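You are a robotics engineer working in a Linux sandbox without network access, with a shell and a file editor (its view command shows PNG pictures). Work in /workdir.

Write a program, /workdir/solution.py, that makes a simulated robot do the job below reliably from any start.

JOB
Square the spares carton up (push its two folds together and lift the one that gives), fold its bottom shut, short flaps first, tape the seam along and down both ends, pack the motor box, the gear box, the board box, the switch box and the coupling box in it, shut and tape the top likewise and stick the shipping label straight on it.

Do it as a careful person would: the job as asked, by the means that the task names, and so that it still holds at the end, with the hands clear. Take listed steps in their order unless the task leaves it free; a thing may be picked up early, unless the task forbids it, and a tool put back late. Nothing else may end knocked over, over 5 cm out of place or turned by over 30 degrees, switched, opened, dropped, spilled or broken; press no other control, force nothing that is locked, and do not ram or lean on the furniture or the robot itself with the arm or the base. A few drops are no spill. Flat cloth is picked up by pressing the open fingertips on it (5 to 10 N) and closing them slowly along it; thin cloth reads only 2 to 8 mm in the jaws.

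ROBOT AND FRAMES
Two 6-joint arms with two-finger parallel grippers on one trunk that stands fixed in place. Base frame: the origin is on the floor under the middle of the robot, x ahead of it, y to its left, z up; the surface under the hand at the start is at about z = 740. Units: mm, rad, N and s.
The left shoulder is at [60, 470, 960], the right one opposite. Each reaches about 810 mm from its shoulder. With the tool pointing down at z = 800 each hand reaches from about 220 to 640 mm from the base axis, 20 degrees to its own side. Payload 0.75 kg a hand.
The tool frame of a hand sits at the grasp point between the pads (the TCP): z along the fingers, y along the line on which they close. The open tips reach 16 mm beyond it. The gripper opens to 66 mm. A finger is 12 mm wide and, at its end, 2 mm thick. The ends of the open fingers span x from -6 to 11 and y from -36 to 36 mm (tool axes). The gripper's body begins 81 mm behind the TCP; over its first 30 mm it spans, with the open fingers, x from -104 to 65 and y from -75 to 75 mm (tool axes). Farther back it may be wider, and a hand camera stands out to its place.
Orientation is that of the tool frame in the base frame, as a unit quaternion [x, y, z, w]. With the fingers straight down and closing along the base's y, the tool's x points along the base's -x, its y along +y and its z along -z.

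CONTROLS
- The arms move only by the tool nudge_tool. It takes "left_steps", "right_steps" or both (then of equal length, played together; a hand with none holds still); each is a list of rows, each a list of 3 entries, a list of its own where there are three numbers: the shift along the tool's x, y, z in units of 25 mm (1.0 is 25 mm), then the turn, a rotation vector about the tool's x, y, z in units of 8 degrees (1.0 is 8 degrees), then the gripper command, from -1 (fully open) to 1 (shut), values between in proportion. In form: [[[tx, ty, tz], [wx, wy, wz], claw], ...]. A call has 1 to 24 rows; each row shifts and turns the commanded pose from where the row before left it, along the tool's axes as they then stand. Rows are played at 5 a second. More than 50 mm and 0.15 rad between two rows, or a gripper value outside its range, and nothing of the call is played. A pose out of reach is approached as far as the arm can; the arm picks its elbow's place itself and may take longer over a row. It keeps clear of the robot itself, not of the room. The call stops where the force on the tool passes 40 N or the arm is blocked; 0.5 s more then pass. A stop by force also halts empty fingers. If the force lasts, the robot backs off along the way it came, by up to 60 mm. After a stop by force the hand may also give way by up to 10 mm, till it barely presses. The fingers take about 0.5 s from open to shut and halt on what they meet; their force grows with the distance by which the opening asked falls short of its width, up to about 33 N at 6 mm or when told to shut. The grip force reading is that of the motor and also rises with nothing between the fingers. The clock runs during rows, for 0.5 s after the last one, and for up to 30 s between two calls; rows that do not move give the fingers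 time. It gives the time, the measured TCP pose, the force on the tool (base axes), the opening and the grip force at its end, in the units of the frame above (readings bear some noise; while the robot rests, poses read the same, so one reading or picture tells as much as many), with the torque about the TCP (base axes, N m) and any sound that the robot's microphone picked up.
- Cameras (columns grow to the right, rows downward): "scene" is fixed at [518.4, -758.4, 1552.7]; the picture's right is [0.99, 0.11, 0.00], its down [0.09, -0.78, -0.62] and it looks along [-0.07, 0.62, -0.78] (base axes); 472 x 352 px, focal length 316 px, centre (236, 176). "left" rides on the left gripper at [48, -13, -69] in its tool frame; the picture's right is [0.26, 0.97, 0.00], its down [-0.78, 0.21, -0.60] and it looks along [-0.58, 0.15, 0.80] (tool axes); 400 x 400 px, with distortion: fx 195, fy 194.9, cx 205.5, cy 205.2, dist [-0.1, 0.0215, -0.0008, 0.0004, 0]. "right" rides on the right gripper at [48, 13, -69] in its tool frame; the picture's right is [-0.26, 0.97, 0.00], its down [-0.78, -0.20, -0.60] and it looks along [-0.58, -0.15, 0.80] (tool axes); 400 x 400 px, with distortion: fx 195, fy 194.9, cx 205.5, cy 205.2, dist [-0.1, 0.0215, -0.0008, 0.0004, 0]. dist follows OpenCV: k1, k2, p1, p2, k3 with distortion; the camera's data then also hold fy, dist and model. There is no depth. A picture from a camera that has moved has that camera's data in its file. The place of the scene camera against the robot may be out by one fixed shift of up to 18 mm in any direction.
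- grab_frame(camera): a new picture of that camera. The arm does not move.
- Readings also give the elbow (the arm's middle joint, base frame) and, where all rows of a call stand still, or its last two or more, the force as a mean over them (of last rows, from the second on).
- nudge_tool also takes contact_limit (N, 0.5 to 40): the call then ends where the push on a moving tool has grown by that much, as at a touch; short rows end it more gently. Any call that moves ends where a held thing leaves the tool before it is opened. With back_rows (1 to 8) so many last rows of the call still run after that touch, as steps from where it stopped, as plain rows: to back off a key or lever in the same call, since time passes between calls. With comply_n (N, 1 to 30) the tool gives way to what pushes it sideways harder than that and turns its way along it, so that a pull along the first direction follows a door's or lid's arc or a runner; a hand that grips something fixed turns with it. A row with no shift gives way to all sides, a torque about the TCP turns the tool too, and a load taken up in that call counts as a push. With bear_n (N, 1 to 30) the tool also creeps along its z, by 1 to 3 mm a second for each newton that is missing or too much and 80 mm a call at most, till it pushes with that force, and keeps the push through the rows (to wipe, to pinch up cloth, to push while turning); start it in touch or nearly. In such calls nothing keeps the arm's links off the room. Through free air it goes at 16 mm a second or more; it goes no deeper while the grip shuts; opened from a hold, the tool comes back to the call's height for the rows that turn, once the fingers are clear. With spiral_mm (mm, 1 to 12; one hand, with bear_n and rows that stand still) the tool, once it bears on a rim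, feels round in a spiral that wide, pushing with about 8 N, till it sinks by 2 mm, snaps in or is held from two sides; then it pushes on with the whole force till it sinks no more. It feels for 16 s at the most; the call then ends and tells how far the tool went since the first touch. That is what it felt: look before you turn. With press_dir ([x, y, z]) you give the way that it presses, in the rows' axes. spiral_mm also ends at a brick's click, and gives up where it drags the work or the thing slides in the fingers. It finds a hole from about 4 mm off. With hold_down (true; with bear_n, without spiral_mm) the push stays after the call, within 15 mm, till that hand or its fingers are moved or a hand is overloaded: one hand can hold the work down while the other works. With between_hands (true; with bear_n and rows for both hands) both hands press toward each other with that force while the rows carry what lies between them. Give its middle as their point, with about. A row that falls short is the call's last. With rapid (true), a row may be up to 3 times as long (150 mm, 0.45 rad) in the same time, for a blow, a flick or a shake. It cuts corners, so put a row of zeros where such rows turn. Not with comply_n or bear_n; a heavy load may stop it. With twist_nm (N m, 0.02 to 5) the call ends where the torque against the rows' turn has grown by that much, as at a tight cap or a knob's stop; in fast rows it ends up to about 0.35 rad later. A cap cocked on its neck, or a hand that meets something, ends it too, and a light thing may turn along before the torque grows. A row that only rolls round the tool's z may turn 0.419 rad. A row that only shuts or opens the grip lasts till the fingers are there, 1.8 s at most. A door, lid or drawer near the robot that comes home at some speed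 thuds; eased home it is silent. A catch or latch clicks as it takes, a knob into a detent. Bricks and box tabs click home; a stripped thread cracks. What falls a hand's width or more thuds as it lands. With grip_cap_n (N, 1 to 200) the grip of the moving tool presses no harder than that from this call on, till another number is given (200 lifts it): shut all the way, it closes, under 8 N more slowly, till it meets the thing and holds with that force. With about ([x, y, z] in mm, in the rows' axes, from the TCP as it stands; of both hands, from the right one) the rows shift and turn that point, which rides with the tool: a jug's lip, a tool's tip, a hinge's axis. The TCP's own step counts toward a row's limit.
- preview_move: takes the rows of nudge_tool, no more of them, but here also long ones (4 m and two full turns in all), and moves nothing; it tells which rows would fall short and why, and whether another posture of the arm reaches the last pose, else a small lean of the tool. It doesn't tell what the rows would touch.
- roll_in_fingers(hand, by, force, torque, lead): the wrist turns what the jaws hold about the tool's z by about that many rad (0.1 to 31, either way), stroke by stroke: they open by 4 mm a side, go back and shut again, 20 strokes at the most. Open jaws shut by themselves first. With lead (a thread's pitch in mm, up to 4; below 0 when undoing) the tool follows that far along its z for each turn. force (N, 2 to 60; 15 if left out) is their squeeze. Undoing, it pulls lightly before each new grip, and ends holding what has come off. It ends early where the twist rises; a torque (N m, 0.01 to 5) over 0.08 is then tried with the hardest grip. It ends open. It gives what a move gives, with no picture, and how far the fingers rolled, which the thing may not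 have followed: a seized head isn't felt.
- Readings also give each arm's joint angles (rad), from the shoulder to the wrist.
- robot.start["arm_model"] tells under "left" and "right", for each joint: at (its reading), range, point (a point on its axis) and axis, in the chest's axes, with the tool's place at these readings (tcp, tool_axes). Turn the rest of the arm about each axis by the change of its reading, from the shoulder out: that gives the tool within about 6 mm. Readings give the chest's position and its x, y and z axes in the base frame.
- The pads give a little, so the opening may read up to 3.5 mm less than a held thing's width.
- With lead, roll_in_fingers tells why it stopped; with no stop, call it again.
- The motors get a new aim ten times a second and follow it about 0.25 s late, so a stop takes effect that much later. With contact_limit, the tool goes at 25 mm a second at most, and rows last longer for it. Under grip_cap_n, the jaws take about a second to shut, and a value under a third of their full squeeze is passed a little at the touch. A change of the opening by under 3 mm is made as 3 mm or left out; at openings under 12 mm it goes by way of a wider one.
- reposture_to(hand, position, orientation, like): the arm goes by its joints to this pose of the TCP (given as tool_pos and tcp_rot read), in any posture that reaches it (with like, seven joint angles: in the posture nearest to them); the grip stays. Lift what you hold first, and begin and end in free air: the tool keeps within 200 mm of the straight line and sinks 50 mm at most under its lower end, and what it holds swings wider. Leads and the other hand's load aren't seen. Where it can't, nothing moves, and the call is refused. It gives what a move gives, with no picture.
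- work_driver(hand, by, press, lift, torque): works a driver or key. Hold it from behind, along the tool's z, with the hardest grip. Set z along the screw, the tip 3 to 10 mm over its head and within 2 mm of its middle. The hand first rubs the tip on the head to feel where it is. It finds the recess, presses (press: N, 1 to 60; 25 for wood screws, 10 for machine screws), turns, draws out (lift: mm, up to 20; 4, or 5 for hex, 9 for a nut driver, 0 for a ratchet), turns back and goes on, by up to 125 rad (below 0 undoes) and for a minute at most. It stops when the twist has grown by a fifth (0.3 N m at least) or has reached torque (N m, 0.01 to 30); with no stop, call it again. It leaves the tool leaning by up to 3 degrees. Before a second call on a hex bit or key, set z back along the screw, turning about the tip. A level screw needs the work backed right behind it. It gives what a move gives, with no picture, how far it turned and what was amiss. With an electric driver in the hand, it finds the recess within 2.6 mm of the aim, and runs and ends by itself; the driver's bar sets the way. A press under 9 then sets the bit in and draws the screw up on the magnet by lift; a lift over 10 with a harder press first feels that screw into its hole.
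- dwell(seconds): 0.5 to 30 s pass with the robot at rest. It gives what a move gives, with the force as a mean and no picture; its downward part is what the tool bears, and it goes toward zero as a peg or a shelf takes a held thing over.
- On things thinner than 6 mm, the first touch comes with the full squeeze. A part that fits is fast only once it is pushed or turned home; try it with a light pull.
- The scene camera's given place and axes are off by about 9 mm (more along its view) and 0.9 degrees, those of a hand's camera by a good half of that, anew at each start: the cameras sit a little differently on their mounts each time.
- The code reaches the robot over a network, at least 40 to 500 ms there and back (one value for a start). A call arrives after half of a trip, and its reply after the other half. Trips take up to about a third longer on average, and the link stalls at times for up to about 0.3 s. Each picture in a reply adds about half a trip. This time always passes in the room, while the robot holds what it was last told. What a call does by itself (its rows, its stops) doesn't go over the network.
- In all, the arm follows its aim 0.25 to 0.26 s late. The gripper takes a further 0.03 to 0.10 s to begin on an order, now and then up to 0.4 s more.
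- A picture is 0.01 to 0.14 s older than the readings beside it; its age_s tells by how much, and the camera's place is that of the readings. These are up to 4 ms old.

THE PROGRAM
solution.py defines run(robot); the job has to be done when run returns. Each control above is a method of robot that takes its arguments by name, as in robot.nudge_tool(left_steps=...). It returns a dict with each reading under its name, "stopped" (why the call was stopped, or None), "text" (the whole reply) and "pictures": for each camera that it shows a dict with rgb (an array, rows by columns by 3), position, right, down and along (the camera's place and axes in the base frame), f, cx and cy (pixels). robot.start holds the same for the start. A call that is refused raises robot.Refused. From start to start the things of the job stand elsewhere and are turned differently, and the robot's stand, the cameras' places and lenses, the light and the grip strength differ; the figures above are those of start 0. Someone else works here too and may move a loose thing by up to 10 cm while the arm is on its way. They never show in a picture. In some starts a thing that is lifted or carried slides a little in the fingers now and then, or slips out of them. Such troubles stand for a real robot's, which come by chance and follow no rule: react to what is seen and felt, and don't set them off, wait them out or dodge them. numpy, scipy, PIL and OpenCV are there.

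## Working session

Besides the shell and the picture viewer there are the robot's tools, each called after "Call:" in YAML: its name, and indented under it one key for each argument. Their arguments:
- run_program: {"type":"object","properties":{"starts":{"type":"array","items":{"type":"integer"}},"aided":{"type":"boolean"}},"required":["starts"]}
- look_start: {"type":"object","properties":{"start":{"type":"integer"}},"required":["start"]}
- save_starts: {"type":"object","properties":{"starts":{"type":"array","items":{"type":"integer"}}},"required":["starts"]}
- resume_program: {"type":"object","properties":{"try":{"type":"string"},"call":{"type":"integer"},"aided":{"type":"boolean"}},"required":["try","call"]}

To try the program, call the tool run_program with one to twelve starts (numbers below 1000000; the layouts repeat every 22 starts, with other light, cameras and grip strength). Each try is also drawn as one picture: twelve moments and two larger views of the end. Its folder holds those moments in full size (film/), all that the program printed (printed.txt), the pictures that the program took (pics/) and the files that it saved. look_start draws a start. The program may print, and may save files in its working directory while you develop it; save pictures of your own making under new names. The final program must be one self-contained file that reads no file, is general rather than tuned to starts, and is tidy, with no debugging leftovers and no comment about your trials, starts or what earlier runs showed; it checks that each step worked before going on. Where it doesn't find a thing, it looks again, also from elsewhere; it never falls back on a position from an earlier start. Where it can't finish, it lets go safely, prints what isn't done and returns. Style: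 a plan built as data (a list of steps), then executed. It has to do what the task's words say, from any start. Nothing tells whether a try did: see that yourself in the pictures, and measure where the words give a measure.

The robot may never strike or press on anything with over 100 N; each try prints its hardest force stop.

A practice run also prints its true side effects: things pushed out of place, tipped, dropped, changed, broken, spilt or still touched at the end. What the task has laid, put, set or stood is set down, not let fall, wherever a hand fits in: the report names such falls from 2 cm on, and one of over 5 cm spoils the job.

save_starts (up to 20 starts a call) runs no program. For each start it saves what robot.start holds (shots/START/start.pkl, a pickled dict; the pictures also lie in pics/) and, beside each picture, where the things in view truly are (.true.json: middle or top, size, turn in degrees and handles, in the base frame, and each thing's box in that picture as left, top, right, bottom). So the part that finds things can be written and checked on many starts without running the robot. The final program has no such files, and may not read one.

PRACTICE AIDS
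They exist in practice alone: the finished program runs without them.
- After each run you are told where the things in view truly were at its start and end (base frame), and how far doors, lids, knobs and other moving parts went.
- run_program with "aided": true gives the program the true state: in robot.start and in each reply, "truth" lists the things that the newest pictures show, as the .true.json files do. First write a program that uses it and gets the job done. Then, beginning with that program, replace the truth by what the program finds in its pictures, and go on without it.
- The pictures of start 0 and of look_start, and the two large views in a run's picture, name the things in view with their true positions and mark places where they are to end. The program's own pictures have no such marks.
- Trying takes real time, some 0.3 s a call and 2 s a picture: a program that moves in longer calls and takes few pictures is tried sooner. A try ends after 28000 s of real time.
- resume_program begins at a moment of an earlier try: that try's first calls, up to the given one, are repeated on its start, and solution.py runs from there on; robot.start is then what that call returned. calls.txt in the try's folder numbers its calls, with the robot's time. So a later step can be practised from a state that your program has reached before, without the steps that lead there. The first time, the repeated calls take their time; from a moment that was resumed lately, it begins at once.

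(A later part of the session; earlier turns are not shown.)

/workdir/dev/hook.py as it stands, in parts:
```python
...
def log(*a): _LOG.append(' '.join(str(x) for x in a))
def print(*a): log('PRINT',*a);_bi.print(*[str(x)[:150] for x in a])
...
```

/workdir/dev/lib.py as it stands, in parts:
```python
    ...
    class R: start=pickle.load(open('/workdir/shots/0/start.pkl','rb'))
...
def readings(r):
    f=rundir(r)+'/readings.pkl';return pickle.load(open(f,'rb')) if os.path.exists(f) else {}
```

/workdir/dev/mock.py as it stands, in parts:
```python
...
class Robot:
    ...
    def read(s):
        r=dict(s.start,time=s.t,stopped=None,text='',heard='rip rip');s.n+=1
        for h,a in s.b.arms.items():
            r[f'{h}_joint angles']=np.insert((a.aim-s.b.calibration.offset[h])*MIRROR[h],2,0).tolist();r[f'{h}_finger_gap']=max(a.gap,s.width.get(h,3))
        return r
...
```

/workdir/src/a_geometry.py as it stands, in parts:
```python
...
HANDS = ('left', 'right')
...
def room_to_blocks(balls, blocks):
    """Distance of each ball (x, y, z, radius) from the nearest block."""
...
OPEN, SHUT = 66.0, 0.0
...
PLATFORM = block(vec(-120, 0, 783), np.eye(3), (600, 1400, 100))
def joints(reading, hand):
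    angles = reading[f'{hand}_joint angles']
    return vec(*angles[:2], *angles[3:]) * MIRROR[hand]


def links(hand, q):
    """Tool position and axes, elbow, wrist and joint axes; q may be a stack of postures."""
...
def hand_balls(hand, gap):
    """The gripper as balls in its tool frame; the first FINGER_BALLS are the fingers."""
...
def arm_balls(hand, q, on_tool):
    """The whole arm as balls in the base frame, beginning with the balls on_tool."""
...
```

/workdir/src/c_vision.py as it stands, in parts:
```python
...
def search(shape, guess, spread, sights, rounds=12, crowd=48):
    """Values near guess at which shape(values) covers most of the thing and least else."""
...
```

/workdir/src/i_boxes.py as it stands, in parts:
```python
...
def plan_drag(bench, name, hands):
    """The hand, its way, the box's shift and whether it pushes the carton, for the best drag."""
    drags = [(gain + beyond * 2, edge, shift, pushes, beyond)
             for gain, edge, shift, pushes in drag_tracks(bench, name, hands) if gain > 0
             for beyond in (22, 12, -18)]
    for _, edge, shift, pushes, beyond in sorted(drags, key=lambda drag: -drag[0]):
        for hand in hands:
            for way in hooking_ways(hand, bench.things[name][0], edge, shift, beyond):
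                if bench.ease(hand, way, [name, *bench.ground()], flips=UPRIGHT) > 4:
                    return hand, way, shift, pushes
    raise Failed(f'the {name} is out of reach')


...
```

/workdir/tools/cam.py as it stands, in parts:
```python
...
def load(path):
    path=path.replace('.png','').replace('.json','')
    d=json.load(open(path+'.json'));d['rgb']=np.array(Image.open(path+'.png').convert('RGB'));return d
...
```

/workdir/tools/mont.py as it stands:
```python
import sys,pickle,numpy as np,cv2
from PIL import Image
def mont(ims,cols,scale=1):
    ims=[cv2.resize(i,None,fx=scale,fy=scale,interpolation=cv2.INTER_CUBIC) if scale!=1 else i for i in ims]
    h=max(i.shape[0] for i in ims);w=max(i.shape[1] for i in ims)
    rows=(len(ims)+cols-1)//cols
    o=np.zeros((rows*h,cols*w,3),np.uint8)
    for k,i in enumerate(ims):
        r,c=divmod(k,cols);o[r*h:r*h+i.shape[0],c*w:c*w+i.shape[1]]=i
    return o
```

```bash
cd /workdir; for d in runs/108*; do echo $d; grep -E "fold_back_flap" $d/log.txt | grep -v "^==" | grep "| l" | awk '{ $2=""; print }' | cut -c1-110 | awk 'BEGIN{p=""} /F\(0,0,-13\)/{print "   " $0}'; done; grep -n -A14 "fold_back_flap" runs/108_start28/log.txt | cut -c1-250 | head -60
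```

```text
runs/108_start22
   #264  fold_back_flap:2228 | l lag(-9,-4,-3) r1 g0.0 F(0,0,-13) est(3,-3,-12) rd24
runs/108_start25
   #297  fold_back_flap:2228 | l lag(26,17,12) r2 g4.0 F(0,0,-13) est(2,-12,-17) rd22
runs/108_start27
   #282  fold_back_flap:2228 | l lag(-11,-2,-2) r2 g0.0 F(0,0,-13) est(4,-4,-15) rd19
   #588  fold_back_flap:2228 | l lag(-2,-1,-1) r1 g0.0 F(0,0,-13) est(3,-5,-13) rd22
runs/108_start28
   #304  fold_back_flap:2228 | l lag(-23,-6,-19) r3 g0.0 F(0,0,-13) est(3,1,-10) rd20
runs/108_start29
   #308  fold_back_flap:2228 | l lag(-7,-3,-2) r1 g0.0 F(0,0,-13) est(3,-3,-13) rd25
   #603  fold_back_flap:2228 | l lag(-6,-1,0) r1 g0.0 F(0,0,-13) est(4,-5,-15) rd19
runs/108_start31
   #288  fold_back_flap:2228 | l lag(-9,-3,-1) r1 g0.0 F(0,0,-13) est(4,-4,-14) rd24
   #581  fold_back_flap:2228 | l lag(-10,-3,1) r1 g0.0 F(0,0,-13) est(5,-6,-16) rd20
runs/108_start33
   #253  fold_back_flap:2228 | l lag(-7,0,0) r2 g0.0 F(0,0,-13) est(5,-7,-15) rd23
runs/108_start35
   #254  fold_back_flap:2228 | l lag(-9,0,-1) r1 g0.0 F(0,0,-13) est(5,-6,-15) rd21
   #559  fold_back_flap:2228 | l lag(-6,-2,1) r1 g0.0 F(0,0,-13) est(5,-6,-15) rd19
runs/108_start36
   #237  fold_back_flap:2228 | l lag(-8,1,0) r1 g0.0 F(0,0,-13) est(4,-5,-16) rd21
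   #536  fold_back_flap:2228 | l lag(-2,2,2) r1 g0.0 F(0,0,-13) est(4,-7,-16) rd20
runs/108_start37
   #290  fold_back_flap:2228 | l lag(-8,-2,-3) r1 g0.0 F(0,0,-13) est(3,-2,-13) rd24
   #583  fold_back_flap:2228 | l lag(-3,2,-1) r1 g0.0 F(0,0,-13) est(3,-5,-15) rd19
runs/108_start39
   #317  fold_back_flap:2228 | l lag(-8,-3,-2) r1 g0.0 F(0,0,-13) est(3,-3,-13) rd27
   #610  fold_back_flap:2228 | l lag(-2,1,0) r1 g0.0 F(0,0,-13) est(4,-6,-15) rd17
runs/108_start46
   #260  fold_back_flap:2228 | l lag(-1,1,-1) r1 g0.0 F(0,0,-13) est(3,-4,-13) rd23
   #558  fold_back_flap:2228 | l lag(-5,-1,1) r1 g0.0 F(0,0,-13) est(4,-6,-15) rd21
214:#298 t582 fold_back_flap:2227 | r lag(1,2,11) r2 g37.0 F(0,0,-6) est(0,0,-12) rd21
215-    snap 299:  [379, -247, 876] y-50.0 t90; backB -7; backT 5; backW 93; frontB -7; frontT -3; leftB 63; leftW 87; rightB 78; rightW 87
216:#300 t588 fold_back_flap:2228 | l lag(11,6,1) r1 g29.1 F(-6,-5,-10) est(-10,-3,-10) rd30
217-    snap 301:  [375, -251, 876] y-50.0 t90; backB 60; backW 92; frontB -6; leftB 107; leftW 88; rightB 106; rightW 88
218:#302 t594 fold_back_flap:2228 | l lag(-21,-8,-12) r2 g11.8 F(0,0,-6) est(2,3,-5) rd20
219-    snap 303:  [384, -244, 876] y-53.0 t90; backB 86; backT 5; backW 90; frontB -7; frontT -3; leftB 95; leftW 90; rightB 109; rightW 90
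220:#304 t596 fold_back_flap:2228 | l lag(-23,-6,-19) r3 g0.0 F(0,0,-13) est(3,1,-10) rd20
221-    snap 305:  [389, -240, 876] y-55.0 t90; backB 66; backT 6; backW 88; frontB -7; frontT -4; leftB 102; leftW 92; rightB 109; rightW 92
222:#306 t599 fold_back_flap:2234 | r lag(0,1,0) r0 g60.2 F(0,0,0) est(-1,0,0) rd12
223-    snap 307:  [387, -218, 876] y-56.0 t90; backB 56; backT 4; backW 92; frontB -6; leftB 112; leftW 88; rightB 89; rightW 88
224-  #308 see [ 446.  -201.1  131.7   90. ] -> [ 456.3 -167.3  123.8   90. ] front [ 384.  -215.7  877.5] | truth  [387, -217, 876] y-56.0 t90; backB 56; backT 4; backW 92; frontB -6; leftB 112; leftW 88; rightB 89; rightW 88
225-   cpu 0 site [ 448.8 -189.   128.9]
226-MARK 308
227-    snap 309:  [387, -217, 877] y-56.0 t90; backB 56; backT 5; backW 92; frontB -6; leftB 112; leftW 88; rightB 89; rightW 88
228-== fold the bottom shut () call 309 t599
229-#311 t604 fold_front_flap:2245 | r lag(-3,2,1) r0 g0.0 F(0,0,0) est(0,-1,0) rd4
230-#312 t609 fold_front_flap:2246 | l lag(-17,5,-38) r5 g0.0 F(-1,-1,-13) est(2,-1,-6) rd8 | r lag(-4,0,-9) r1 g0.0 F(0,0,-4) est(0,-1,1) rd3
231-#313 t611 fold_front_flap:2246 | l lag(-14,8,-39) r5 g0.0 F(0,0,-13) est(2,-1,-6) rd10 | r lag(-2,1,-2) r1 g0.0 F(0,0,-11) est(0,0,-9) rd17
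232-#314 t612 fold_front_flap:2254 | r lag(-2,1,-2) r1 g0.0 F(0,0,-5) est(0,0,-2) rd9
233-#315 t614 fold_front_flap:2255 | l lag(9,20,-32) r5 g59.6 F(0,0,-15) est(-1,-4,-10) rd14
234-#316 t615 fold_front_flap:2256 | r lag(-3,0,-7) r2 g0.0 F(0,0,0) est(2,1,5) rd10
235-#317 t616 fold_front_flap:2257 | r lag(-5,0,-9) r1 g0.0 F(0,0,0) est(0,-1,3) rd7
236-  #318 see [ 456.3 -167.3  123.8   90. ] -> [ 518.2 -105.7  136.6   90.2] front [ 458.4 -168.9  877.5] | truth  [453, -182, 877] y-42.0 t88; backB 45; backT 3; backW 92; frontB -3; frontT 4; leftB 124; leftW 88; rightB 89; rightW 88
```

```bash
cd /workdir; for s in 22 31; do echo == $s; awk '/== fold the bottom shut|== fold the top shut/{buf=""} {buf=buf"\n"$0} END{print buf}' runs/108_start$s/log.txt | grep -v "^MARK\|cpu" | cut -c1-210 | head -48; done
```

```text
== 22

== fold the bottom shut () call 269 t464
#271 t468 fold_front_flap:2245 | r lag(0,0,0) r0 g0.0 F(0,0,0) est(1,1,1) rd5
#272 t474 fold_front_flap:2246 | l lag(-9,-3,-2) r1 g0.0 F(0,0,-13) est(4,-4,-13) rd17 | r lag(10,-5,2) r2 g0.0 F(0,0,-11) est(-2,2,-12) rd21
#273 t475 fold_front_flap:2254 | r lag(10,-5,3) r2 g0.0 F(0,0,-5) est(-2,2,-6) rd13
#274 t477 fold_front_flap:2255 | l lag(1,0,-3) r1 g59.8 F(0,0,-15) est(1,-2,-14) rd24
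#275 t478 fold_front_flap:2256 | r lag(0,0,-2) r0 g0.0 F(0,0,0) est(-1,-1,0) rd7
#276 t479 fold_front_flap:2257 | r lag(0,0,-2) r0 g0.0 F(0,0,0) est(-1,-1,0) rd6
  #277 see [ 430.7 -189.8  131.2   90. ] -> [ 426.1 -189.   128.4   90. ] front [ 357.9 -243.1  877.5] | truth  [357, -241, 876] y-53.0 t90; backB 90; frontB 90; leftB 90; leftW 88
    snap 278:  [357, -241, 876] y-53.0 t90; backB 90; frontB 90; leftB 90; leftW 88
== take the tape gun () call 278 t479
#281 t487 take_gun:2375 | r lag(0,-1,0) r0 g53.9 F(0,0,0) est(-1,1,0) rd7
#282 t488 grip:1175 take_gun:2377 | r lag(-1,-1,-1) r0 g21.8 F(0,0,0) est(2,0,0) rd9
#283 t490 take_gun:2381 | r lag(-2,-1,-2) r1 g21.8 F(0,0,3) est(3,-1,4) rd12
#284 t492 take_gun:2383 | r lag(1,-1,1) r0 g21.8 F(0,0,0) est(0,0,0) rd13
    snap 286:  [357, -241, 876] y-53.0 t90; backB 90; frontB 90; leftB 90; leftW 88
== tape the bottom () call 286 t492
#289 t503 lead:2400 | r lag(1,-3,2) r1 g21.8 F(0,0,0) est(0,1,-1) rd2
#291 t505 lead:2400 | r lag(2,-1,2) r0 g21.8 F(0,0,0) est(0,0,-1) rd3
#292 t506 settle:1187 roll_tape:2408 | r lag(1,1,0) r0 g21.8 F(0,0,0) est(0,0,0) rd4
#293 t507 lead:2400 | r lag(-11,15,-2) r3 g23.2 F(-4,5,0) est(-2,3,0) rd16
#294 t509 lead:2400 | r lag(-6,8,-1) r3 g24.6 F(-4,5,0) est(-3,4,-2) rd17
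#295 t512 lead:2400 | r lag(-11,10,-3) r3 g25.0 F(-4,5,0) est(-2,4,-1) rd12
#296 t513 lead:2400 | r lag(0,-4,0) r0 g21.8 F(0,0,0) est(0,1,-2) rd16
#298 t514 lead:2400 | r lag(4,-7,1) r1 g21.8 F(0,0,0) est(0,1,-1) rd3
#299 t516 settle:1187 roll_tape:2408 | r lag(3,-7,-1) r1 g21.8 F(0,0,0) est(0,2,-1) rd5
#300 t516 settle:1187 roll_tape:2408 | r lag(1,-4,-1) r0 g22.0 F(0,0,0) est(0,2,-1) rd9
#301 t518 settle:1187 roll_tape:2408 | r lag(2,-2,0) r0 g22.1 F(0,0,0) est(-1,2,-1) rd14
   >> heard: rip t 518.9
#302 t519 lead:2400 | r lag(-8,14,2) r4 g25.6 F(-4,5,0) est(-2,5,-3) rd20
PRINT trouble in "tape the bottom": the roller does not meet the carton where it should
#303 t522 back_off:2892 | l lag(0,-1,-1) r0 g59.8 F(0,0,0) est(0,0,1) rd16
   RIPS 1 aside 0.0 grip [-57.4  -0.1 -10.   51.6  -0.8]
    snap 305:  [341, -208, 876] y-44.0 t90; backB 53; backW 92; frontB 53; leftB 89; leftW 88; rightB 89; rightW 88
#306 t528 give_up:2903 | r lag(-10,20,0) r2 g21.8 F(0,0,0) est(-1,-1,0) rd17
   >> heard: snap t 533.6
#310 t538 lay_gun_down:2460 | r lag(0,0,3) r1 g21.8 F(0,0,0) est(0,0,-3) rd10
#311 t539 settle:1187 lay_gun_down:2461 | r lag(0,1,-1) r0 g21.8 F(0,0,0) est(0,0,-1) rd10
#312 t540 settle:1187 lay_gun_down:2461 | r lag(-1,1,-2) r0 g21.8 F(0,0,0) est(1,0,0) rd11
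#313 t541 settle:1187 lay_gun_down:2461 | r lag(1,-4,3) r1 g21.8 F(0,0,0) est(1,0,-2) rd11
#314 t545 lay_gun_down:2462 | r lag(-3,-4,4) r1 g21.7 F(0,0,-4) est(7,0,-9) rd27
#315 t546 lay_gun_down:2464 | r lag(-2,-3,3) r0 g21.8 F(0,0,0) est(7,-1,-7) rd19
#316 t548 grip:1175 lay_gun_down:2465 | r lag(-2,-4,3) r1 g53.8 F(0,0,0) est(10,-3,-9) rd2
#317 t550 lay_gun_down:2467 | r lag(1,-2,0) r0 g53.8 F(0,0,0) est(0,0,0) rd6
PRINT not done: tape the bottom; put the tape gun back; check the tape; choose a site for packing; turn the carton over; spread the long flaps; pack the motor box; pack the gear box; pack the board box; pack th
== 31

== fold the top shut () call 591 t1030
#593 t1036 fold_front_flap:2245 | r lag(-3,7,15) r1 g0.0 F(0,0,0) est(6,2,-10) rd4
#594 t1041 fold_front_flap:2246 | l lag(0,4,1) r1 g0.0 F(0,0,-13) est(6,-10,-17) rd10 | r lag(9,16,38) r5 g0.0 F(0,0,-11) est(0,-2,-28) rd38
#595 t1042 fold_front_flap:2254 | r lag(8,16,37) r4 g0.0 F(0,0,-5) est(1,-2,-21) rd30
#596 t1044 fold_front_flap:2255 | l lag(0,0,-1) r1 g59.8 F(0,0,-15) est(3,-4,-15) rd21
#597 t1046 fold_front_flap:2256 | r lag(-2,11,17) r2 g0.0 F(0,0,0) est(3,0,-9) rd5
#598 t1047 fold_front_flap:2257 | r lag(-5,9,15) r1 g0.0 F(0,0,0) est(4,0,-7) rd5
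  #599 see [ 435.7 -186.   132.6   90. ] -> [ 433.4 -186.9  133.    90. ] front [ 369.7 -246.2  791.5] | truth  [488, -121, 792] y-47.0 t90; backB 90; backW 92; frontB 90; frontT 90; leftB 90; leftT 90; leftW 8
    snap 600:  [488, -121, 792] y-47.0 t90; backB 90; backW 92; frontB 90; frontT 90; leftB 90; leftT 90; leftW 88; rightT 90; rightW 88
== take the tape gun () call 600 t1047
#603 t1054 take_gun:2375 | r lag(0,8,9) r1 g53.8 F(0,0,0) est(28,-5,-22) rd5
#604 t1055 settle:1187 take_gun:2376 | r lag(-3,5,-2) r1 g53.8 F(0,0,0) est(36,-8,-27) rd8
#605 t1056 settle:1187 take_gun:2376 | r lag(0,0,0) r0 g53.8 F(0,0,0) est(21,-6,-19) rd5
#606 t1058 grip:1175 take_gun:2377 | r lag(1,0,1) r0 g21.8 F(0,0,0) est(23,-6,-20) rd3
#607 t1060 take_gun:2381 | r lag(-1,-1,-2) r0 g21.8 F(0,0,3) est(28,-5,-12) rd11
#608 t1062 take_gun:2383 | r lag(3,-6,3) r1 g21.8 F(0,0,0) est(-2,-1,1) rd13
    snap 610:  [488, -121, 792] y-47.0 t90; backT -8; backW 92; frontB 90; frontT 90; leftT 90; leftW 88; rightT 90; rightW 88
== tape the top () call 610 t1062
#613 t1072 lead:2400 | r lag(0,9,17) r1 g21.8 F(0,0,0) est(4,1,-8) rd3
#615 t1074 lead:2400 | r lag(-2,10,16) r1 g21.8 F(0,0,0) est(4,1,-8) rd2
#616 t1075 settle:1187 roll_tape:2408 | r lag(2,1,1) r1 g21.8 F(0,0,0) est(3,1,-8) rd2
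#617 t1076 settle:1187 roll_tape:2408 | r lag(-3,0,-3) r1 g21.8 F(0,0,0) est(4,1,-8) rd13
#618 t1077 settle:1187 roll_tape:2408 | r lag(2,2,1) r0 g21.8 F(0,0,0) est(4,0,-8) rd7
   >> heard: rip t 1078.2
#619 t1078 lead:2400 | r lag(-12,10,-4) r3 g23.3 F(-4,4,0) est(2,4,-8) rd17
#620 t1080 lead:2400 | r lag(-6,1,-3) r3 g23.9 F(-4,4,0) est(2,6,-10) rd19
#621 t1082 lead:2400 | r lag(-6,1,-5) r3 g24.1 F(-4,4,0) est(2,6,-7) rd15
#622 t1084 lead:2400 | r lag(-1,-3,-2) r1 g22.0 F(0,0,0) est(5,2,-7) rd13
#624 t1085 lead:2400 | r lag(4,-7,0) r1 g21.8 F(0,0,0) est(4,2,-8) rd2
#625 t1086 settle:1187 roll_tape:2408 | r lag(4,-6,-1) r1 g21.9 F(0,0,0) est(3,2,-8) rd13
#626 t1087 settle:1187 roll_tape:2408 | r lag(2,-5,-1) r0 g21.9 F(0,0,0) est(4,3,-8) rd12
#627 t1088 settle:1187 roll_tape:2408 | r lag(1,-4,-2) r0 g22.0 F(0,0,0) est(3,4,-7) rd16
#628 t1090 lead:2400 | r lag(-9,11,0) r3 g26.5 F(-4,4,0) est(2,7,-10) rd20
#629 t1093 lead:2400 | r lag(-13,13,-5) r3 g27.5 F(-4,4,0) est(1,6,-7) rd15
#630 t1094 lead:2400 | r lag(-6,10,-1) r1 g24.0 F(0,0,0) est(4,2,-7) rd13
#632 t1096 lead:2400 | r lag(4,-3,1) r1 g23.8 F(0,0,0) est(2,3,-8) rd4
#633 t1096 settle:1187 roll_tape:2408 | r lag(2,-3,-2) r0 g23.8 F(0,0,0) est(2,3,-8) rd10
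#634 t1098 settle:1187 roll_tape:2408 | r lag(-1,-1,-1) r0 g24.0 F(0,0,0) est(3,4,-9) rd11
#635 t1099 settle:1187 roll_tape:2408 | r lag(0,0,0) r0 g24.0 F(0,0,0) est(2,3,-8) rd9
#636 t1100 lead:2400 | r lag(-11,8,-1) r2 g29.5 F(-4,4,0) est(1,8,-9) rd20
#637 t1103 lead:2400 | r lag(-17,13,-5) r4 g30.1 F(-4,4,0) est(1,6,-7) rd16
#638 t1104 lead:2400 | r lag(-5,8,-1) r1 g24.4 F(0,0,0) est(3,2,-7) rd7
#640 t1106 lead:2400 | r lag(-4,3,-1) r1 g23.8 F(0,0,0) est(3,3,-8) rd13
#641 t1107 settle:1187 roll_tape:2408 | r lag(2,5,2) r1 g23.5 F(0,0,0) est(2,2,-8) rd9
#642 t1108 settle:1187 roll_tape:2408 | r lag(0,4,0) r0 g23.5 F(0,0,0) est(2,2,-7) rd15
#643 t1109 settle:1187 roll_tape:2408 | r lag(0,2,0) r0 g23.4 F(0,0,0) est(2,1,-6) rd15
#644 t1111 lead:2400 | r lag(-14,9,-2) r3 g27.8 F(-4,4,0) est(1,6,-8) rd16
```

```bash
cd /workdir; python - <<'E'
import re,glob
import numpy as np
for d in sorted(glob.glob('runs/10[458]*')):
    L=open(d+'/log.txt').read().split('\n');out=[];on=False
    for l in L:
        if l.startswith('=='):
            on=False
        if l.startswith('== tape the') and (not out or out[-1]=='|'):
            pass
    # far end: first roll_tape block after take gun
    i=0
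    for i,l in enumerate(L):
        if l.startswith('== take the tape gun'):
            j=next((k for k in range(i+1,len(L)) if L[k].startswith('==')),None)
            if j is None: continue
            k2=next((k for k in range(j+1,len(L)) if L[k].startswith('==')),len(L))
            sn0=[x for x in L[i:j] if 'snap' in x];sn1=[x for x in L[j:k2+2] if 'snap' in x]
            g=lambda s:re.search(r'\[(.*?)\] y(\S+)',s)
            errs=[re.search(r'lag\((.*?)\).*?g(\S+) F\((.*?)\)',x).groups() for x in L[j:k2] if x.startswith('#') and 'lag' in x and 'F(0,0,0)' not in x]
            if sn0 and sn1 and g(sn0[-1]) and g(sn1[0]):
                a,b=g(sn0[-1]),g(sn1[0]);dv=np.array(eval(b[1]))-eval(a[1])
                print(d[5:],L[j][8:18],'moved',dv[:2],float(b[2])-float(a[2]),[e[0]+' g'+e[1] for e in errs][:5])
E
```

```text
104_start15 the bottom moved [-1  0] 0.0 ['-9,8,-1 g22.9', '-11,9,-5 g23.1', '-9,9,4 g23.1', '-11,9,0 g23.1', '-8,7,-3 g23.3']
104_start15 the top () moved [0 0] 0.0 ['-9,8,-3 g22.8', '-11,9,-5 g22.9']
104_start17 the bottom moved [0 0] 0.0 ['-11,11,-2 g23.0', '-4,1,-2 g23.4', '-4,3,0 g23.4']
105_start12 the bottom moved [0 0] 0.0 ['-10,9,-3 g22.4', '-12,11,-6 g22.4']
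105_start13 the bottom moved [0 0] 0.0 ['-9,7,-3 g22.4', '-13,11,-6 g22.6']
105_start13 the top () moved [0 0] 0.0 ['-8,9,-3 g22.4', '-11,12,-6 g22.8']
105_start19 the bottom moved [-38   6] -9.0 ['-11,6,-1 g22.3', '-14,11,3 g22.6', '-11,6,-3 g22.4', '-13,10,2 g22.6', '-10,5,2 g22.3']
105_start8 the bottom moved [ 0 -1] 0.0 ['-13,9,-4 g22.3', '-9,6,-4 g23.1', '-12,7,-6 g23.5']
108_start22 the bottom moved [-16  33] 9.0 ['-11,15,-2 g23.2', '-6,8,-1 g24.6', '-11,10,-3 g25.0', '-8,14,2 g25.6', '-3,-4,4 g21.7']
108_start28 the bottom moved [25 11] 6.0 ['-1,-1,7 g21.8']
108_start29 the bottom moved [-1 -1] 0.0 ['-11,11,-5 g22.5', '-6,4,-5 g23.1', '-6,5,-2 g23.1']
108_start31 the bottom moved [-2 -1] 0.0 ['-10,12,-3 g23.2', '-3,1,-3 g23.4', '-6,2,-5 g23.7']
108_start31 the top () moved [-39  39] -3.0 ['-12,10,-4 g23.3', '-6,1,-3 g23.9', '-6,1,-5 g24.1', '-9,11,0 g26.5', '-13,13,-5 g27.5']
108_start33 the bottom moved [0 0] 0.0 ['-11,6,-3 g22.7', '-14,10,-5 g22.7']
108_start35 the bottom moved [-2 -2] 0.0 ['-13,14,-2 g22.8', '-5,3,0 g23.6', '-8,6,-4 g23.8']
108_start36 the bottom moved [ 0 -1] 0.0 ['-9,10,-2 g22.5', '-11,13,-4 g22.8']
108_start37 the bottom moved [0 0] 0.0 ['-9,9,-3 g22.6', '-11,9,-6 g22.6']
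108_start39 the bottom moved [0 0] 0.0 ['-9,10,-3 g22.3', '-13,13,-5 g22.8']
108_start46 the bottom moved [0 0] 0.0 ['-11,11,-3 g23.2', '-5,-2,-2 g23.6', '-8,3,1 g23.9']
```

```bash
cd /workdir; grep -n "PLATFORM\b" src/a_geometry.py src/e_survey.py | head; sed -n '/^def links/,/^def follow/p' src/a_geometry.py | head -120; sed -n '/^FINGER_BALLS\|^def hand_balls/,/^def touching/p' src/a_geometry.py
```

```text
src/a_geometry.py:185:PLATFORM = block(vec(-120, 0, 783), np.eye(3), (600, 1400, 100))
def links(hand, q):
    """Tool position and axes, elbow, wrist and joint axes; q may be a stack of postures."""
    q = np.asarray(q, float)
    waist = turn(2, q[..., 0])
    elbow = SHOULDER[hand] + (waist @ turn(1, q[..., 1] + CRANK))[..., 2] * UPPER_ARM
    forearm = waist @ turn(1, q[..., 1] + q[..., 2] - np.pi / 2)
    wrist = elbow + forearm[..., 0] * FOREARM
    rolled = forearm @ turn(0, q[..., 3])
    axes = rolled @ turn(1, q[..., 4]) @ turn(0, q[..., 5]) @ TOOL_IN_WRIST
    hinges = (waist[..., 2], waist[..., 1], waist[..., 1], forearm[..., 0], rolled[..., 1],
              axes[..., 2])
    return wrist + axes[..., 2] * HAND_LENGTH, axes, elbow, wrist, hinges


def forward(hand, q):
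    return links(hand, q)[:2]


def inverse(hand, pose, flipped):
    """Joint angles for a tool pose, and how far the wrist is from the shoulder."""
    wrist = pose[0] - pose[1][:, 2] * HAND_LENGTH - SHOULDER[hand]
    span = norm(wrist)
    length = np.clip(span, 20, UPPER_ARM + FOREARM - 1e-6)
    slope = np.arctan2(np.hypot(wrist[0], wrist[1]), wrist[2])
    inner = np.arccos((UPPER_ARM ** 2 + length ** 2 - FOREARM ** 2) / (2 * UPPER_ARM * length))
    outer = np.arccos((FOREARM ** 2 + length ** 2 - UPPER_ARM ** 2) / (2 * FOREARM * length))
    waist, shoulder = np.arctan2(wrist[1], wrist[0]), slope - inner - CRANK
    elbow = slope + outer - shoulder
    rest = (turn(2, waist) @ turn(1, shoulder + elbow - np.pi / 2)).T @ pose[1] @ TOOL_IN_WRIST.T
    side = -1 if flipped else 1
    bend = side * np.arccos(np.clip(rest[0, 0], -1, 1))
    roll = np.arctan2(side * rest[1, 0], -side * rest[2, 0])
    twist = np.arctan2(side * rest[0, 1], side * rest[0, 2])
    return vec(waist, shoulder, elbow, roll, bend, twist), span


def follow(hand, poses, flipped, offset):
def hand_balls(hand, gap):
    """The gripper as balls in its tool frame; the first FINGER_BALLS are the fingers."""
    balls = []
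    for z, side in itertools.product((13, 4, -6, -18, -32, -46, -62), (-1, 1)):
        share = min(1, (TIP - z) / 64)
        radius = 1 + 10 * share
        spread = (6 + 22 * share if z > -55 else 19) - radius
        balls += [(x + 1, side * (gap / 2 + 6 * share + radius), z, radius + 1)
                  for x in (-spread, 0, spread)]
    balls += [(x, y, -91, 15) for x in (-7, 7) for y in np.linspace(-63, 63, 7)]
    balls += [(-8, 0, -122, 28), (-8, 0, -150, 28), (0, 0, -180, 26), (0, 0, -200, 28),
              (-45, 0, -115, 20), (-62, 0, -110, 21), (-82, 0, -107, 27),
              (30, CAMERA[hand][1], -84, 9), (49, CAMERA[hand][1], -75, 14)]
    return np.array(balls, float)


FINGER_BALLS = 42
FOREARM_BALLS = np.array([(0.12, 36), (0.25, 38), (0.38, 30), (0.5, 26), (0.62, 26), (0.75, 30),
                          (0.88, 36), (1, 40)])
UPPER_ARM_BALLS = np.array([(0.15, 36), (0.3, 36), (0.45, 36), (0.6, 36), (0.75, 36), (0.9, 40)])


def arm_balls(hand, q, on_tool):
    """The whole arm as balls in the base frame, beginning with the balls on_tool."""
    position, axes, elbow, wrist, _ = (np.asarray(part) for part in links(hand, q))
    centres = [position[..., None, :] + on_tool[:, :3] @ np.swapaxes(axes, -1, -2)]
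    for start, end, balls in ((wrist, elbow, FOREARM_BALLS),
                              (elbow, SHOULDER[hand], UPPER_ARM_BALLS)):
        centres.append(start[..., None, :] + balls[:, :1] * (end - start)[..., None, :])
    centres = np.concatenate(centres, axis=-2)
    radii = np.concatenate([on_tool[:, 3], FOREARM_BALLS[:, 1], UPPER_ARM_BALLS[:, 1]])
    radii = np.broadcast_to(radii[:, None], centres.shape[:-1] + (1,))
    return np.concatenate([centres, radii], axis=-1)


def touching(point, normal, axes, gap, across=0.0):
```

```bash
cd /workdir; cat > /tmp/b1.py <<'E'
exec(open('/workdir/dev/lib.py').read())
import re
np.set_printoptions(precision=2,suppress=True)
for d in sorted(glob.glob('runs/*')):
    try: R=pickle.load(open(d+'/readings.pkl','rb'))
    except Exception: continue
    for n,r in R.items():
        m=re.search(r"(left|right) hand out of reach.*",r['text'])
        if m and 'body' in m[0]:
            h=m[1];q=joints(r,h);B=arm_balls(h,q,hand_balls(h,OPEN));rm=room_to_blocks(B,[PLATFORM]);i=rm.argmin()
            p,a,e,w,_=links(h,q)
            print(d[5:],n,h,m[0][60:].replace("the arm would meet the robot's body",'')[:70],'q',q,'tcp',p.round(),'wrist',w.round(),'room',rm.min().round(),i,len(rm),B[i].round())
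# nearest approaches without complaint
best=[]
for d in sorted(glob.glob('runs/10[2-8]*')):
    try: R=pickle.load(open(d+'/readings.pkl','rb'))
    except Exception: continue
    for n,r in R.items():
        if 'left_joint angles' not in r or 'out of reach' in r['text']: continue
        for h in HANDS:
            q=joints(r,h);B=arm_balls(h,q,hand_balls(h,OPEN));rm=room_to_blocks(B,[PLATFORM]);i=rm.argmin()
            if rm[i]<45: best.append((rm[i].round(),d[5:],n,h,i,B[i].round()))
seen=set()
for b in sorted(best,key=lambda b:b[0]):
    if (b[1],b[3],b[4]) not in seen and len(seen)<25: seen.add((b[1],b[3],b[4]));print(b)
E
python /tmp/b1.py; grep -n "see \[" runs/108_start33/log.txt | tail -4 | cut -c1-200;  grep -n "site" runs/108_start33/log.txt | tail -3
```

```text
108_start28 189 right ow 5 (row 5: ; short by 3.0 mm and 0.0 rad) q [ 0.31  0.17  2.65 -0.04  0.33 -1.67] tcp [ 253. -411.  761.] wrist [ 253. -408.  961.] room 9.0 48 79 [ 193. -430.  852.   15.]
108_start33 365 left w 9 (row 9: ; short by 17.0 mm and 0.035 rad) q [-1.37  0.83  1.66 -0.76 -0.94 -2.4 ] tcp [ 289. -106.  859.] wrist [148.  34. 881.] room -4.0 48 79 [182. -81. 843.  15.]
108_start33 366 left w 4 (row 4: ; short by 11.0 mm and 0.0 rad) q [-1.39  0.78  1.7  -0.77 -0.95 -2.41] tcp [ 279. -102.  879.] wrist [138.  39. 897.] room 8.0 60 79 [204.  -9. 846.  20.]
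108_start33 374 left w 9 (row 9: ; short by 17.0 mm and 0.035 rad) q [-1.37  0.83  1.66 -0.76 -0.94 -2.4 ] tcp [ 290. -106.  859.] wrist [149.  34. 882.] room -3.0 48 79 [183. -81. 844.  15.]
108_start33 375 left w 4 (row 4: ; short by 10.0 mm and 0.0 rad) q [-1.39  0.78  1.71 -0.76 -0.96 -2.41] tcp [ 278. -101.  878.] wrist [137.  40. 896.] room 6.0 60 79 [203.  -8. 845.  20.]
108_start33 383 left w 9 (row 9: ; short by 17.0 mm and 0.035 rad) q [-1.37  0.83  1.66 -0.75 -0.94 -2.4 ] tcp [ 289. -106.  860.] wrist [149.  34. 882.] room -3.0 48 79 [182. -81. 844.  15.]
108_start33 384 left w 4 (row 4: ; short by 10.0 mm and 0.0 rad) q [-1.39  0.78  1.71 -0.76 -0.96 -2.42] tcp [ 278. -101.  878.] wrist [138.  40. 896.] room 7.0 60 79 [204.  -8. 845.  20.]
108_start33 386 left w 3 (row 3: ; short by 4.0 mm and 0.0 rad) q [-1.41  0.71  1.74 -0.77 -0.97 -2.42] tcp [271. -99. 904.] wrist [131.  44. 916.] room 1.0 62 79 [208.  -4. 831.  27.]
(np.float64(-5.0), '108_start36', 178, 'left', np.int64(49), array([151., -40., 843.,  15.]))
(np.float64(-2.0), '104_start15', 285, 'left', np.int64(49), array([135.,   6., 846.,  15.]))
(np.float64(-2.0), '108_start37', 231, 'left', np.int64(49), array([ 63.,  15., 846.,  15.]))
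(np.float64(-1.0), '108_start39', 688, 'right', np.int64(55), array([175.,  47., 847.,  15.]))
(np.float64(-0.0), '105_start12', 203, 'left', np.int64(42), array([165., -75., 848.,  15.]))
(np.float64(-0.0), '108_start33', 195, 'left', np.int64(42), array([119., -26., 848.,  15.]))
(np.float64(0.0), '108_start46', 201, 'left', np.int64(42), array([176., -63., 848.,  15.]))
(np.float64(1.0), '102_start2', 483, 'right', np.int64(55), array([177.,  47., 849.,  15.]))
(np.float64(1.0), '108_start27', 764, 'right', np.int64(55), array([176.,  57., 849.,  15.]))
(np.float64(2.0), '105_start4', 707, 'right', np.int64(55), array([171.,  65., 850.,  15.]))
(np.float64(2.0), '108_start28', 245, 'left', np.int64(49), array([165.,  29., 850.,  15.]))
(np.float64(3.0), '103_start3', 285, 'left', np.int64(42), array([182.,  -7., 851.,  15.]))
(np.float64(3.0), '104_start12', 285, 'left', np.int64(42), array([167., -12., 851.,  15.]))
(np.float64(3.0), '108_start36', 615, 'right', np.int64(55), array([184.,  68., 851.,  15.]))
(np.float64(4.0), '102_start11', 170, 'left', np.int64(42), array([186.,  10., 851.,  15.]))
(np.float64(4.0), '102_start3', 191, 'left', np.int64(42), array([176., -68., 852.,  15.]))
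(np.float64(4.0), '105_start10', 260, 'left', np.int64(49), array([162., -95., 852.,  15.]))
(np.float64(4.0), '105_start12', 635, 'right', np.int64(55), array([147.,  55., 852.,  15.]))
(np.float64(4.0), '108_start36', 181, 'left', np.int64(42), array([195., -99., 845.,  15.]))
(np.float64(4.0), '108_start46', 639, 'right', np.int64(55), array([177.,  62., 852.,  15.]))
(np.float64(5.0), '102_start2', 157, 'left', np.int64(42), array([183., -62., 853.,  15.]))
(np.float64(5.0), '108_start29', 689, 'right', np.int64(55), array([175.,  93., 853.,  15.]))
(np.float64(5.0), '108_start37', 661, 'right', np.int64(55), array([164.,  77., 853.,  15.]))
(np.float64(6.0), '105_start14', 192, 'left', np.int64(42), array([198.,  -9., 844.,  15.]))
(np.float64(6.0), '108_start33', 376, 'left', np.int64(60), array([203.,  -7., 845.,  20.]))
299:  #352 see [ 429.  -211.7  136.2   90. ] -> [ 427.8 -213.3  136.2   90.1] front [ 367.6 -276.1  877.5] | truth  [361, -274, 876] y-44.0 t90; frontB 90; rightB 90; rightW 88
308:  #362 see [ 427.8 -213.3  136.2   90. ] -> [ 427.8 -213.3  136.2   90.1] front [ 367.6 -276.1  877.5] | truth  [361, -274, 876] y-44.0 t90
313:  #371 see [ 427.8 -213.3  136.2   90. ] -> [ 427.8 -213.3  136.2   89.9] front [ 367.6 -276.1  877.5] | truth  [361, -274, 876] y-44.0 t90
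318:  #380 see [ 427.8 -213.3  136.2   90. ] -> [ 427.8 -213.3  136.2   90. ] front [ 367.6 -276.1  877.5] | truth  [361, -274, 876] y-44.0 t90
304:== choose a site for packing (True,) call 361 t664
305:   cpu 11 site [ 459.3 -205.1  123.8]
323:   cpu 1 site [ 459.3 -205.1  123.8]
```

```bash
cd /workdir; for d in runs/108*; do echo $d; grep -B3 -A3 "square_carton:20[0-9]* | l lag.*F(0,0,0) est[^|]*$" $d/log.txt | grep -v "^--" | grep -E "see|\| r lag.*-4\)" | cut -c1-215; done
```

```text
runs/108_start22
runs/108_start25
runs/108_start27
runs/108_start28
runs/108_start29
runs/108_start31
runs/108_start33
runs/108_start35
runs/108_start36
runs/108_start37
runs/108_start39
runs/108_start46
```

```bash
cd /workdir; for d in runs/108*; do echo $d; awk '/== square the carton/{p=1} /== spread/{p=0} p' $d/log.txt | grep -E "square_carton.*\| r lag.*,-4\) est|see \[.* 90\. \] ->|PRINT|pinch_flap" | sed 's/est([^)]*)//g; s/truth//; s/backB.*leftW/leftW/' | cut -c1-205; done
```

```text
runs/108_start22
  #203 see [ 439.  -214.    89.4   90. ] -> [ 440.  -211.7   89.3   94.5] front [ 440.  -211.7  742. ] |   [439, -214, 742] y-91.0 t0; backW 85; leftW 95; rightW 95
#206 t352 pinch_flap:1973 stand_carton:1983 | l lag(0,0,-1) r0 g65.8 F(0,0,0)  rd13
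#207 t354 grip:1175 pinch_flap:1974 | l lag(-1,-2,-2) r0 g2.6 F(0,0,0)  rd11
runs/108_start25
  #236 see [ 461.7 -207.7  114.9   90. ] -> [ 460.7 -208.9  114.5   96.2] front [ 460.7 -208.9  742. ] |   [459, -207, 742] y-66.0 t0; backW 84; leftW 96
#240 t482 pinch_flap:1973 stand_carton:1983 | l lag(-4,1,0) r0 g65.9 F(0,0,0)  rd18
#241 t484 grip:1175 pinch_flap:1974 | l lag(-3,1,0) r0 g2.5 F(0,0,0)  rd14
runs/108_start27
  #222 see [ 397.7 -207.3   78.2   90. ] -> [ 401.5 -204.7   78.    95.7] front [ 401.5 -204.7  742. ] |   [404, -205, 742] y-102.0 t0; backW 85; leftW 95
#225 t360 pinch_flap:1973 stand_carton:1983 | l lag(-2,0,1) r0 g65.5 F(0,0,0)  rd11
#226 t361 grip:1175 pinch_flap:1974 | l lag(-1,-1,0) r0 g2.9 F(0,0,0)  rd10
runs/108_start28
PRINT trouble in "square the carton and stand it up": a pose was out of reach
  #207 see [ 474.3 -227.9  112.7   90. ] -> [ 474.4 -227.3  112.9   77.9] front [ 474.4 -227.3  742. ] |   [475, -233, 742] y-68.0 t0; backW 84; leftW 96; rightW 96
PRINT trouble in "square the carton and stand it up": out of the left arm's reach
  #221 see [ 459.5 -196.3  112.    90. ] -> [ 458.3 -190.9  112.6   75.6] front [ 458.3 -190.9  742. ] |   [460, -196, 742] y-68.0 t0; backW 84; leftW 96; rightW 96
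#224 t426 pinch_flap:1973 stand_carton:1983 | l lag(-48,-17,7) r4 g65.5 F(0,0,0)  rd23
#225 t427 grip:1175 pinch_flap:1974 | l lag(5,3,2) r0 g0.0 F(0,0,0)  rd15
PRINT trouble in "square the carton and stand it up": the fingers did not get the flap
  #243 see [ 442.3 -120.   109.9   90. ] -> [ 439.6 -119.4  109.8   97.3] front [ 439.6 -119.4  742. ] |   [442, -122, 742] y-71.0 t0; leftW 98; rightW 98
#246 t478 pinch_flap:1973 stand_carton:1983 | l lag(1,2,-2) r0 g65.8 F(0,0,0)  rd10
#247 t480 grip:1175 pinch_flap:1974 | l lag(1,2,-5) r0 g2.5 F(0,0,0)  rd10
runs/108_start29
  #247 see [ 505.4 -104.4   94.1   90. ] -> [ 507.1 -103.7   94.4   94.7] front [ 507.1 -103.7  742. ] |   [510, -102, 742] y-85.0 t0; backW 85; leftW 95; rightW 95
#250 t490 pinch_flap:1973 stand_carton:1983 | l lag(-3,-2,0) r1 g65.8 F(0,0,0)  rd12
#251 t491 grip:1175 pinch_flap:1974 | l lag(-2,-3,-2) r1 g2.5 F(0,0,0)  rd6
runs/108_start31
  #227 see [ 443.2 -114.7   93.4   90. ] -> [ 443.  -113.2   93.8   94.3] front [ 443.  -113.2  742. ] |   [437, -108, 742] y-87.0 t0; backW 86; leftW 94; rightW 94
#230 t408 pinch_flap:1973 stand_carton:1983 | l lag(-1,1,1) r0 g66.0 F(0,0,0)  rd11
#231 t409 grip:1175 pinch_flap:1974 | l lag(1,1,-1) r1 g2.6 F(0,0,0)  rd8
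runs/108_start33
  #193 see [ 395.5 -186.9  101.7   90. ] -> [ 394.2 -187.5  101.8   94.2] front [ 394.2 -187.5  742. ] |   [389, -187, 742] y-79.0 t0; backW 85; leftW 95; rightW 95
#196 t366 pinch_flap:1973 stand_carton:1983 | l lag(0,1,-1) r0 g65.9 F(0,0,0)  rd13
#197 t368 grip:1175 pinch_flap:1974 | l lag(1,-1,-2) r0 g2.6 F(0,0,0)  rd9
runs/108_start35
  #194 see [ 431.1 -226.    88.8   90. ] -> [ 430.7 -222.    89.1   95.4] front [ 430.7 -222.   742. ] |   [429, -221, 742] y-91.0 t0; backW 86; leftW 94; rightW 94
#197 t369 pinch_flap:1973 stand_carton:1983 | l lag(-3,0,0) r1 g65.6 F(0,0,0)  rd12
#198 t371 grip:1175 pinch_flap:1974 | l lag(-1,-1,-1) r0 g2.8 F(0,0,0)  rd7
runs/108_start36
  #176 see [ 427.6 -208.4  102.7   90. ] -> [ 426.7 -207.9  102.2   93.7] front [ 426.7 -207.9  742. ] |   [432, -209, 742] y-78.0 t0; backW 86; leftW 94; rightW 94
#179 t320 pinch_flap:1973 stand_carton:1983 | l lag(0,0,1) r0 g66.0 F(0,0,0)  rd13
#180 t322 grip:1175 pinch_flap:1974 | l lag(0,0,0) r0 g2.7 F(0,0,0)  rd12
runs/108_start37
  #228 see [ 351.7 -122.5  110.5   90. ] -> [ 351.6 -123.5  111.1   96.5] front [ 351.6 -123.5  742. ] |   [362, -125, 742] y-69.0 t0; backW 84; leftW 96
#232 t461 pinch_flap:1973 stand_carton:1983 | l lag(-3,-1,0) r0 g65.9 F(0,0,0)  rd11
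#233 t463 grip:1175 pinch_flap:1974 | l lag(-1,-2,-1) r0 g2.3 F(0,0,0)  rd5
runs/108_start39
  #256 see [ 468.5 -213.3  107.6   90. ] -> [ 468.  -214.2  108.1   95.4] front [ 468.  -214.2  742. ] |   [470, -211, 742] y-72.0 t0; backW 85; leftW 95; rightW 95
#259 t452 pinch_flap:1973 stand_carton:1983 | l lag(-1,-1,2) r1 g65.8 F(0,0,0)  rd15
#260 t453 grip:1175 pinch_flap:1974 | l lag(-1,-1,-2) r1 g2.5 F(0,0,0)  rd14
runs/108_start46
  #199 see [ 418.4 -258.3   95.4   90. ] -> [ 418.6 -258.4   95.8   94.3] front [ 418.6 -258.4  742. ] |   [418, -255, 742] y-84.0 t0; backW 85; rightW 95
#202 t335 pinch_flap:1973 stand_carton:1983 | l lag(-2,-1,-1) r1 g65.7 F(0,0,0)  rd13
#203 t336 grip:1175 pinch_flap:1974 | l lag(-2,-1,-2) r1 g2.5 F(0,0,0)  rd14
```

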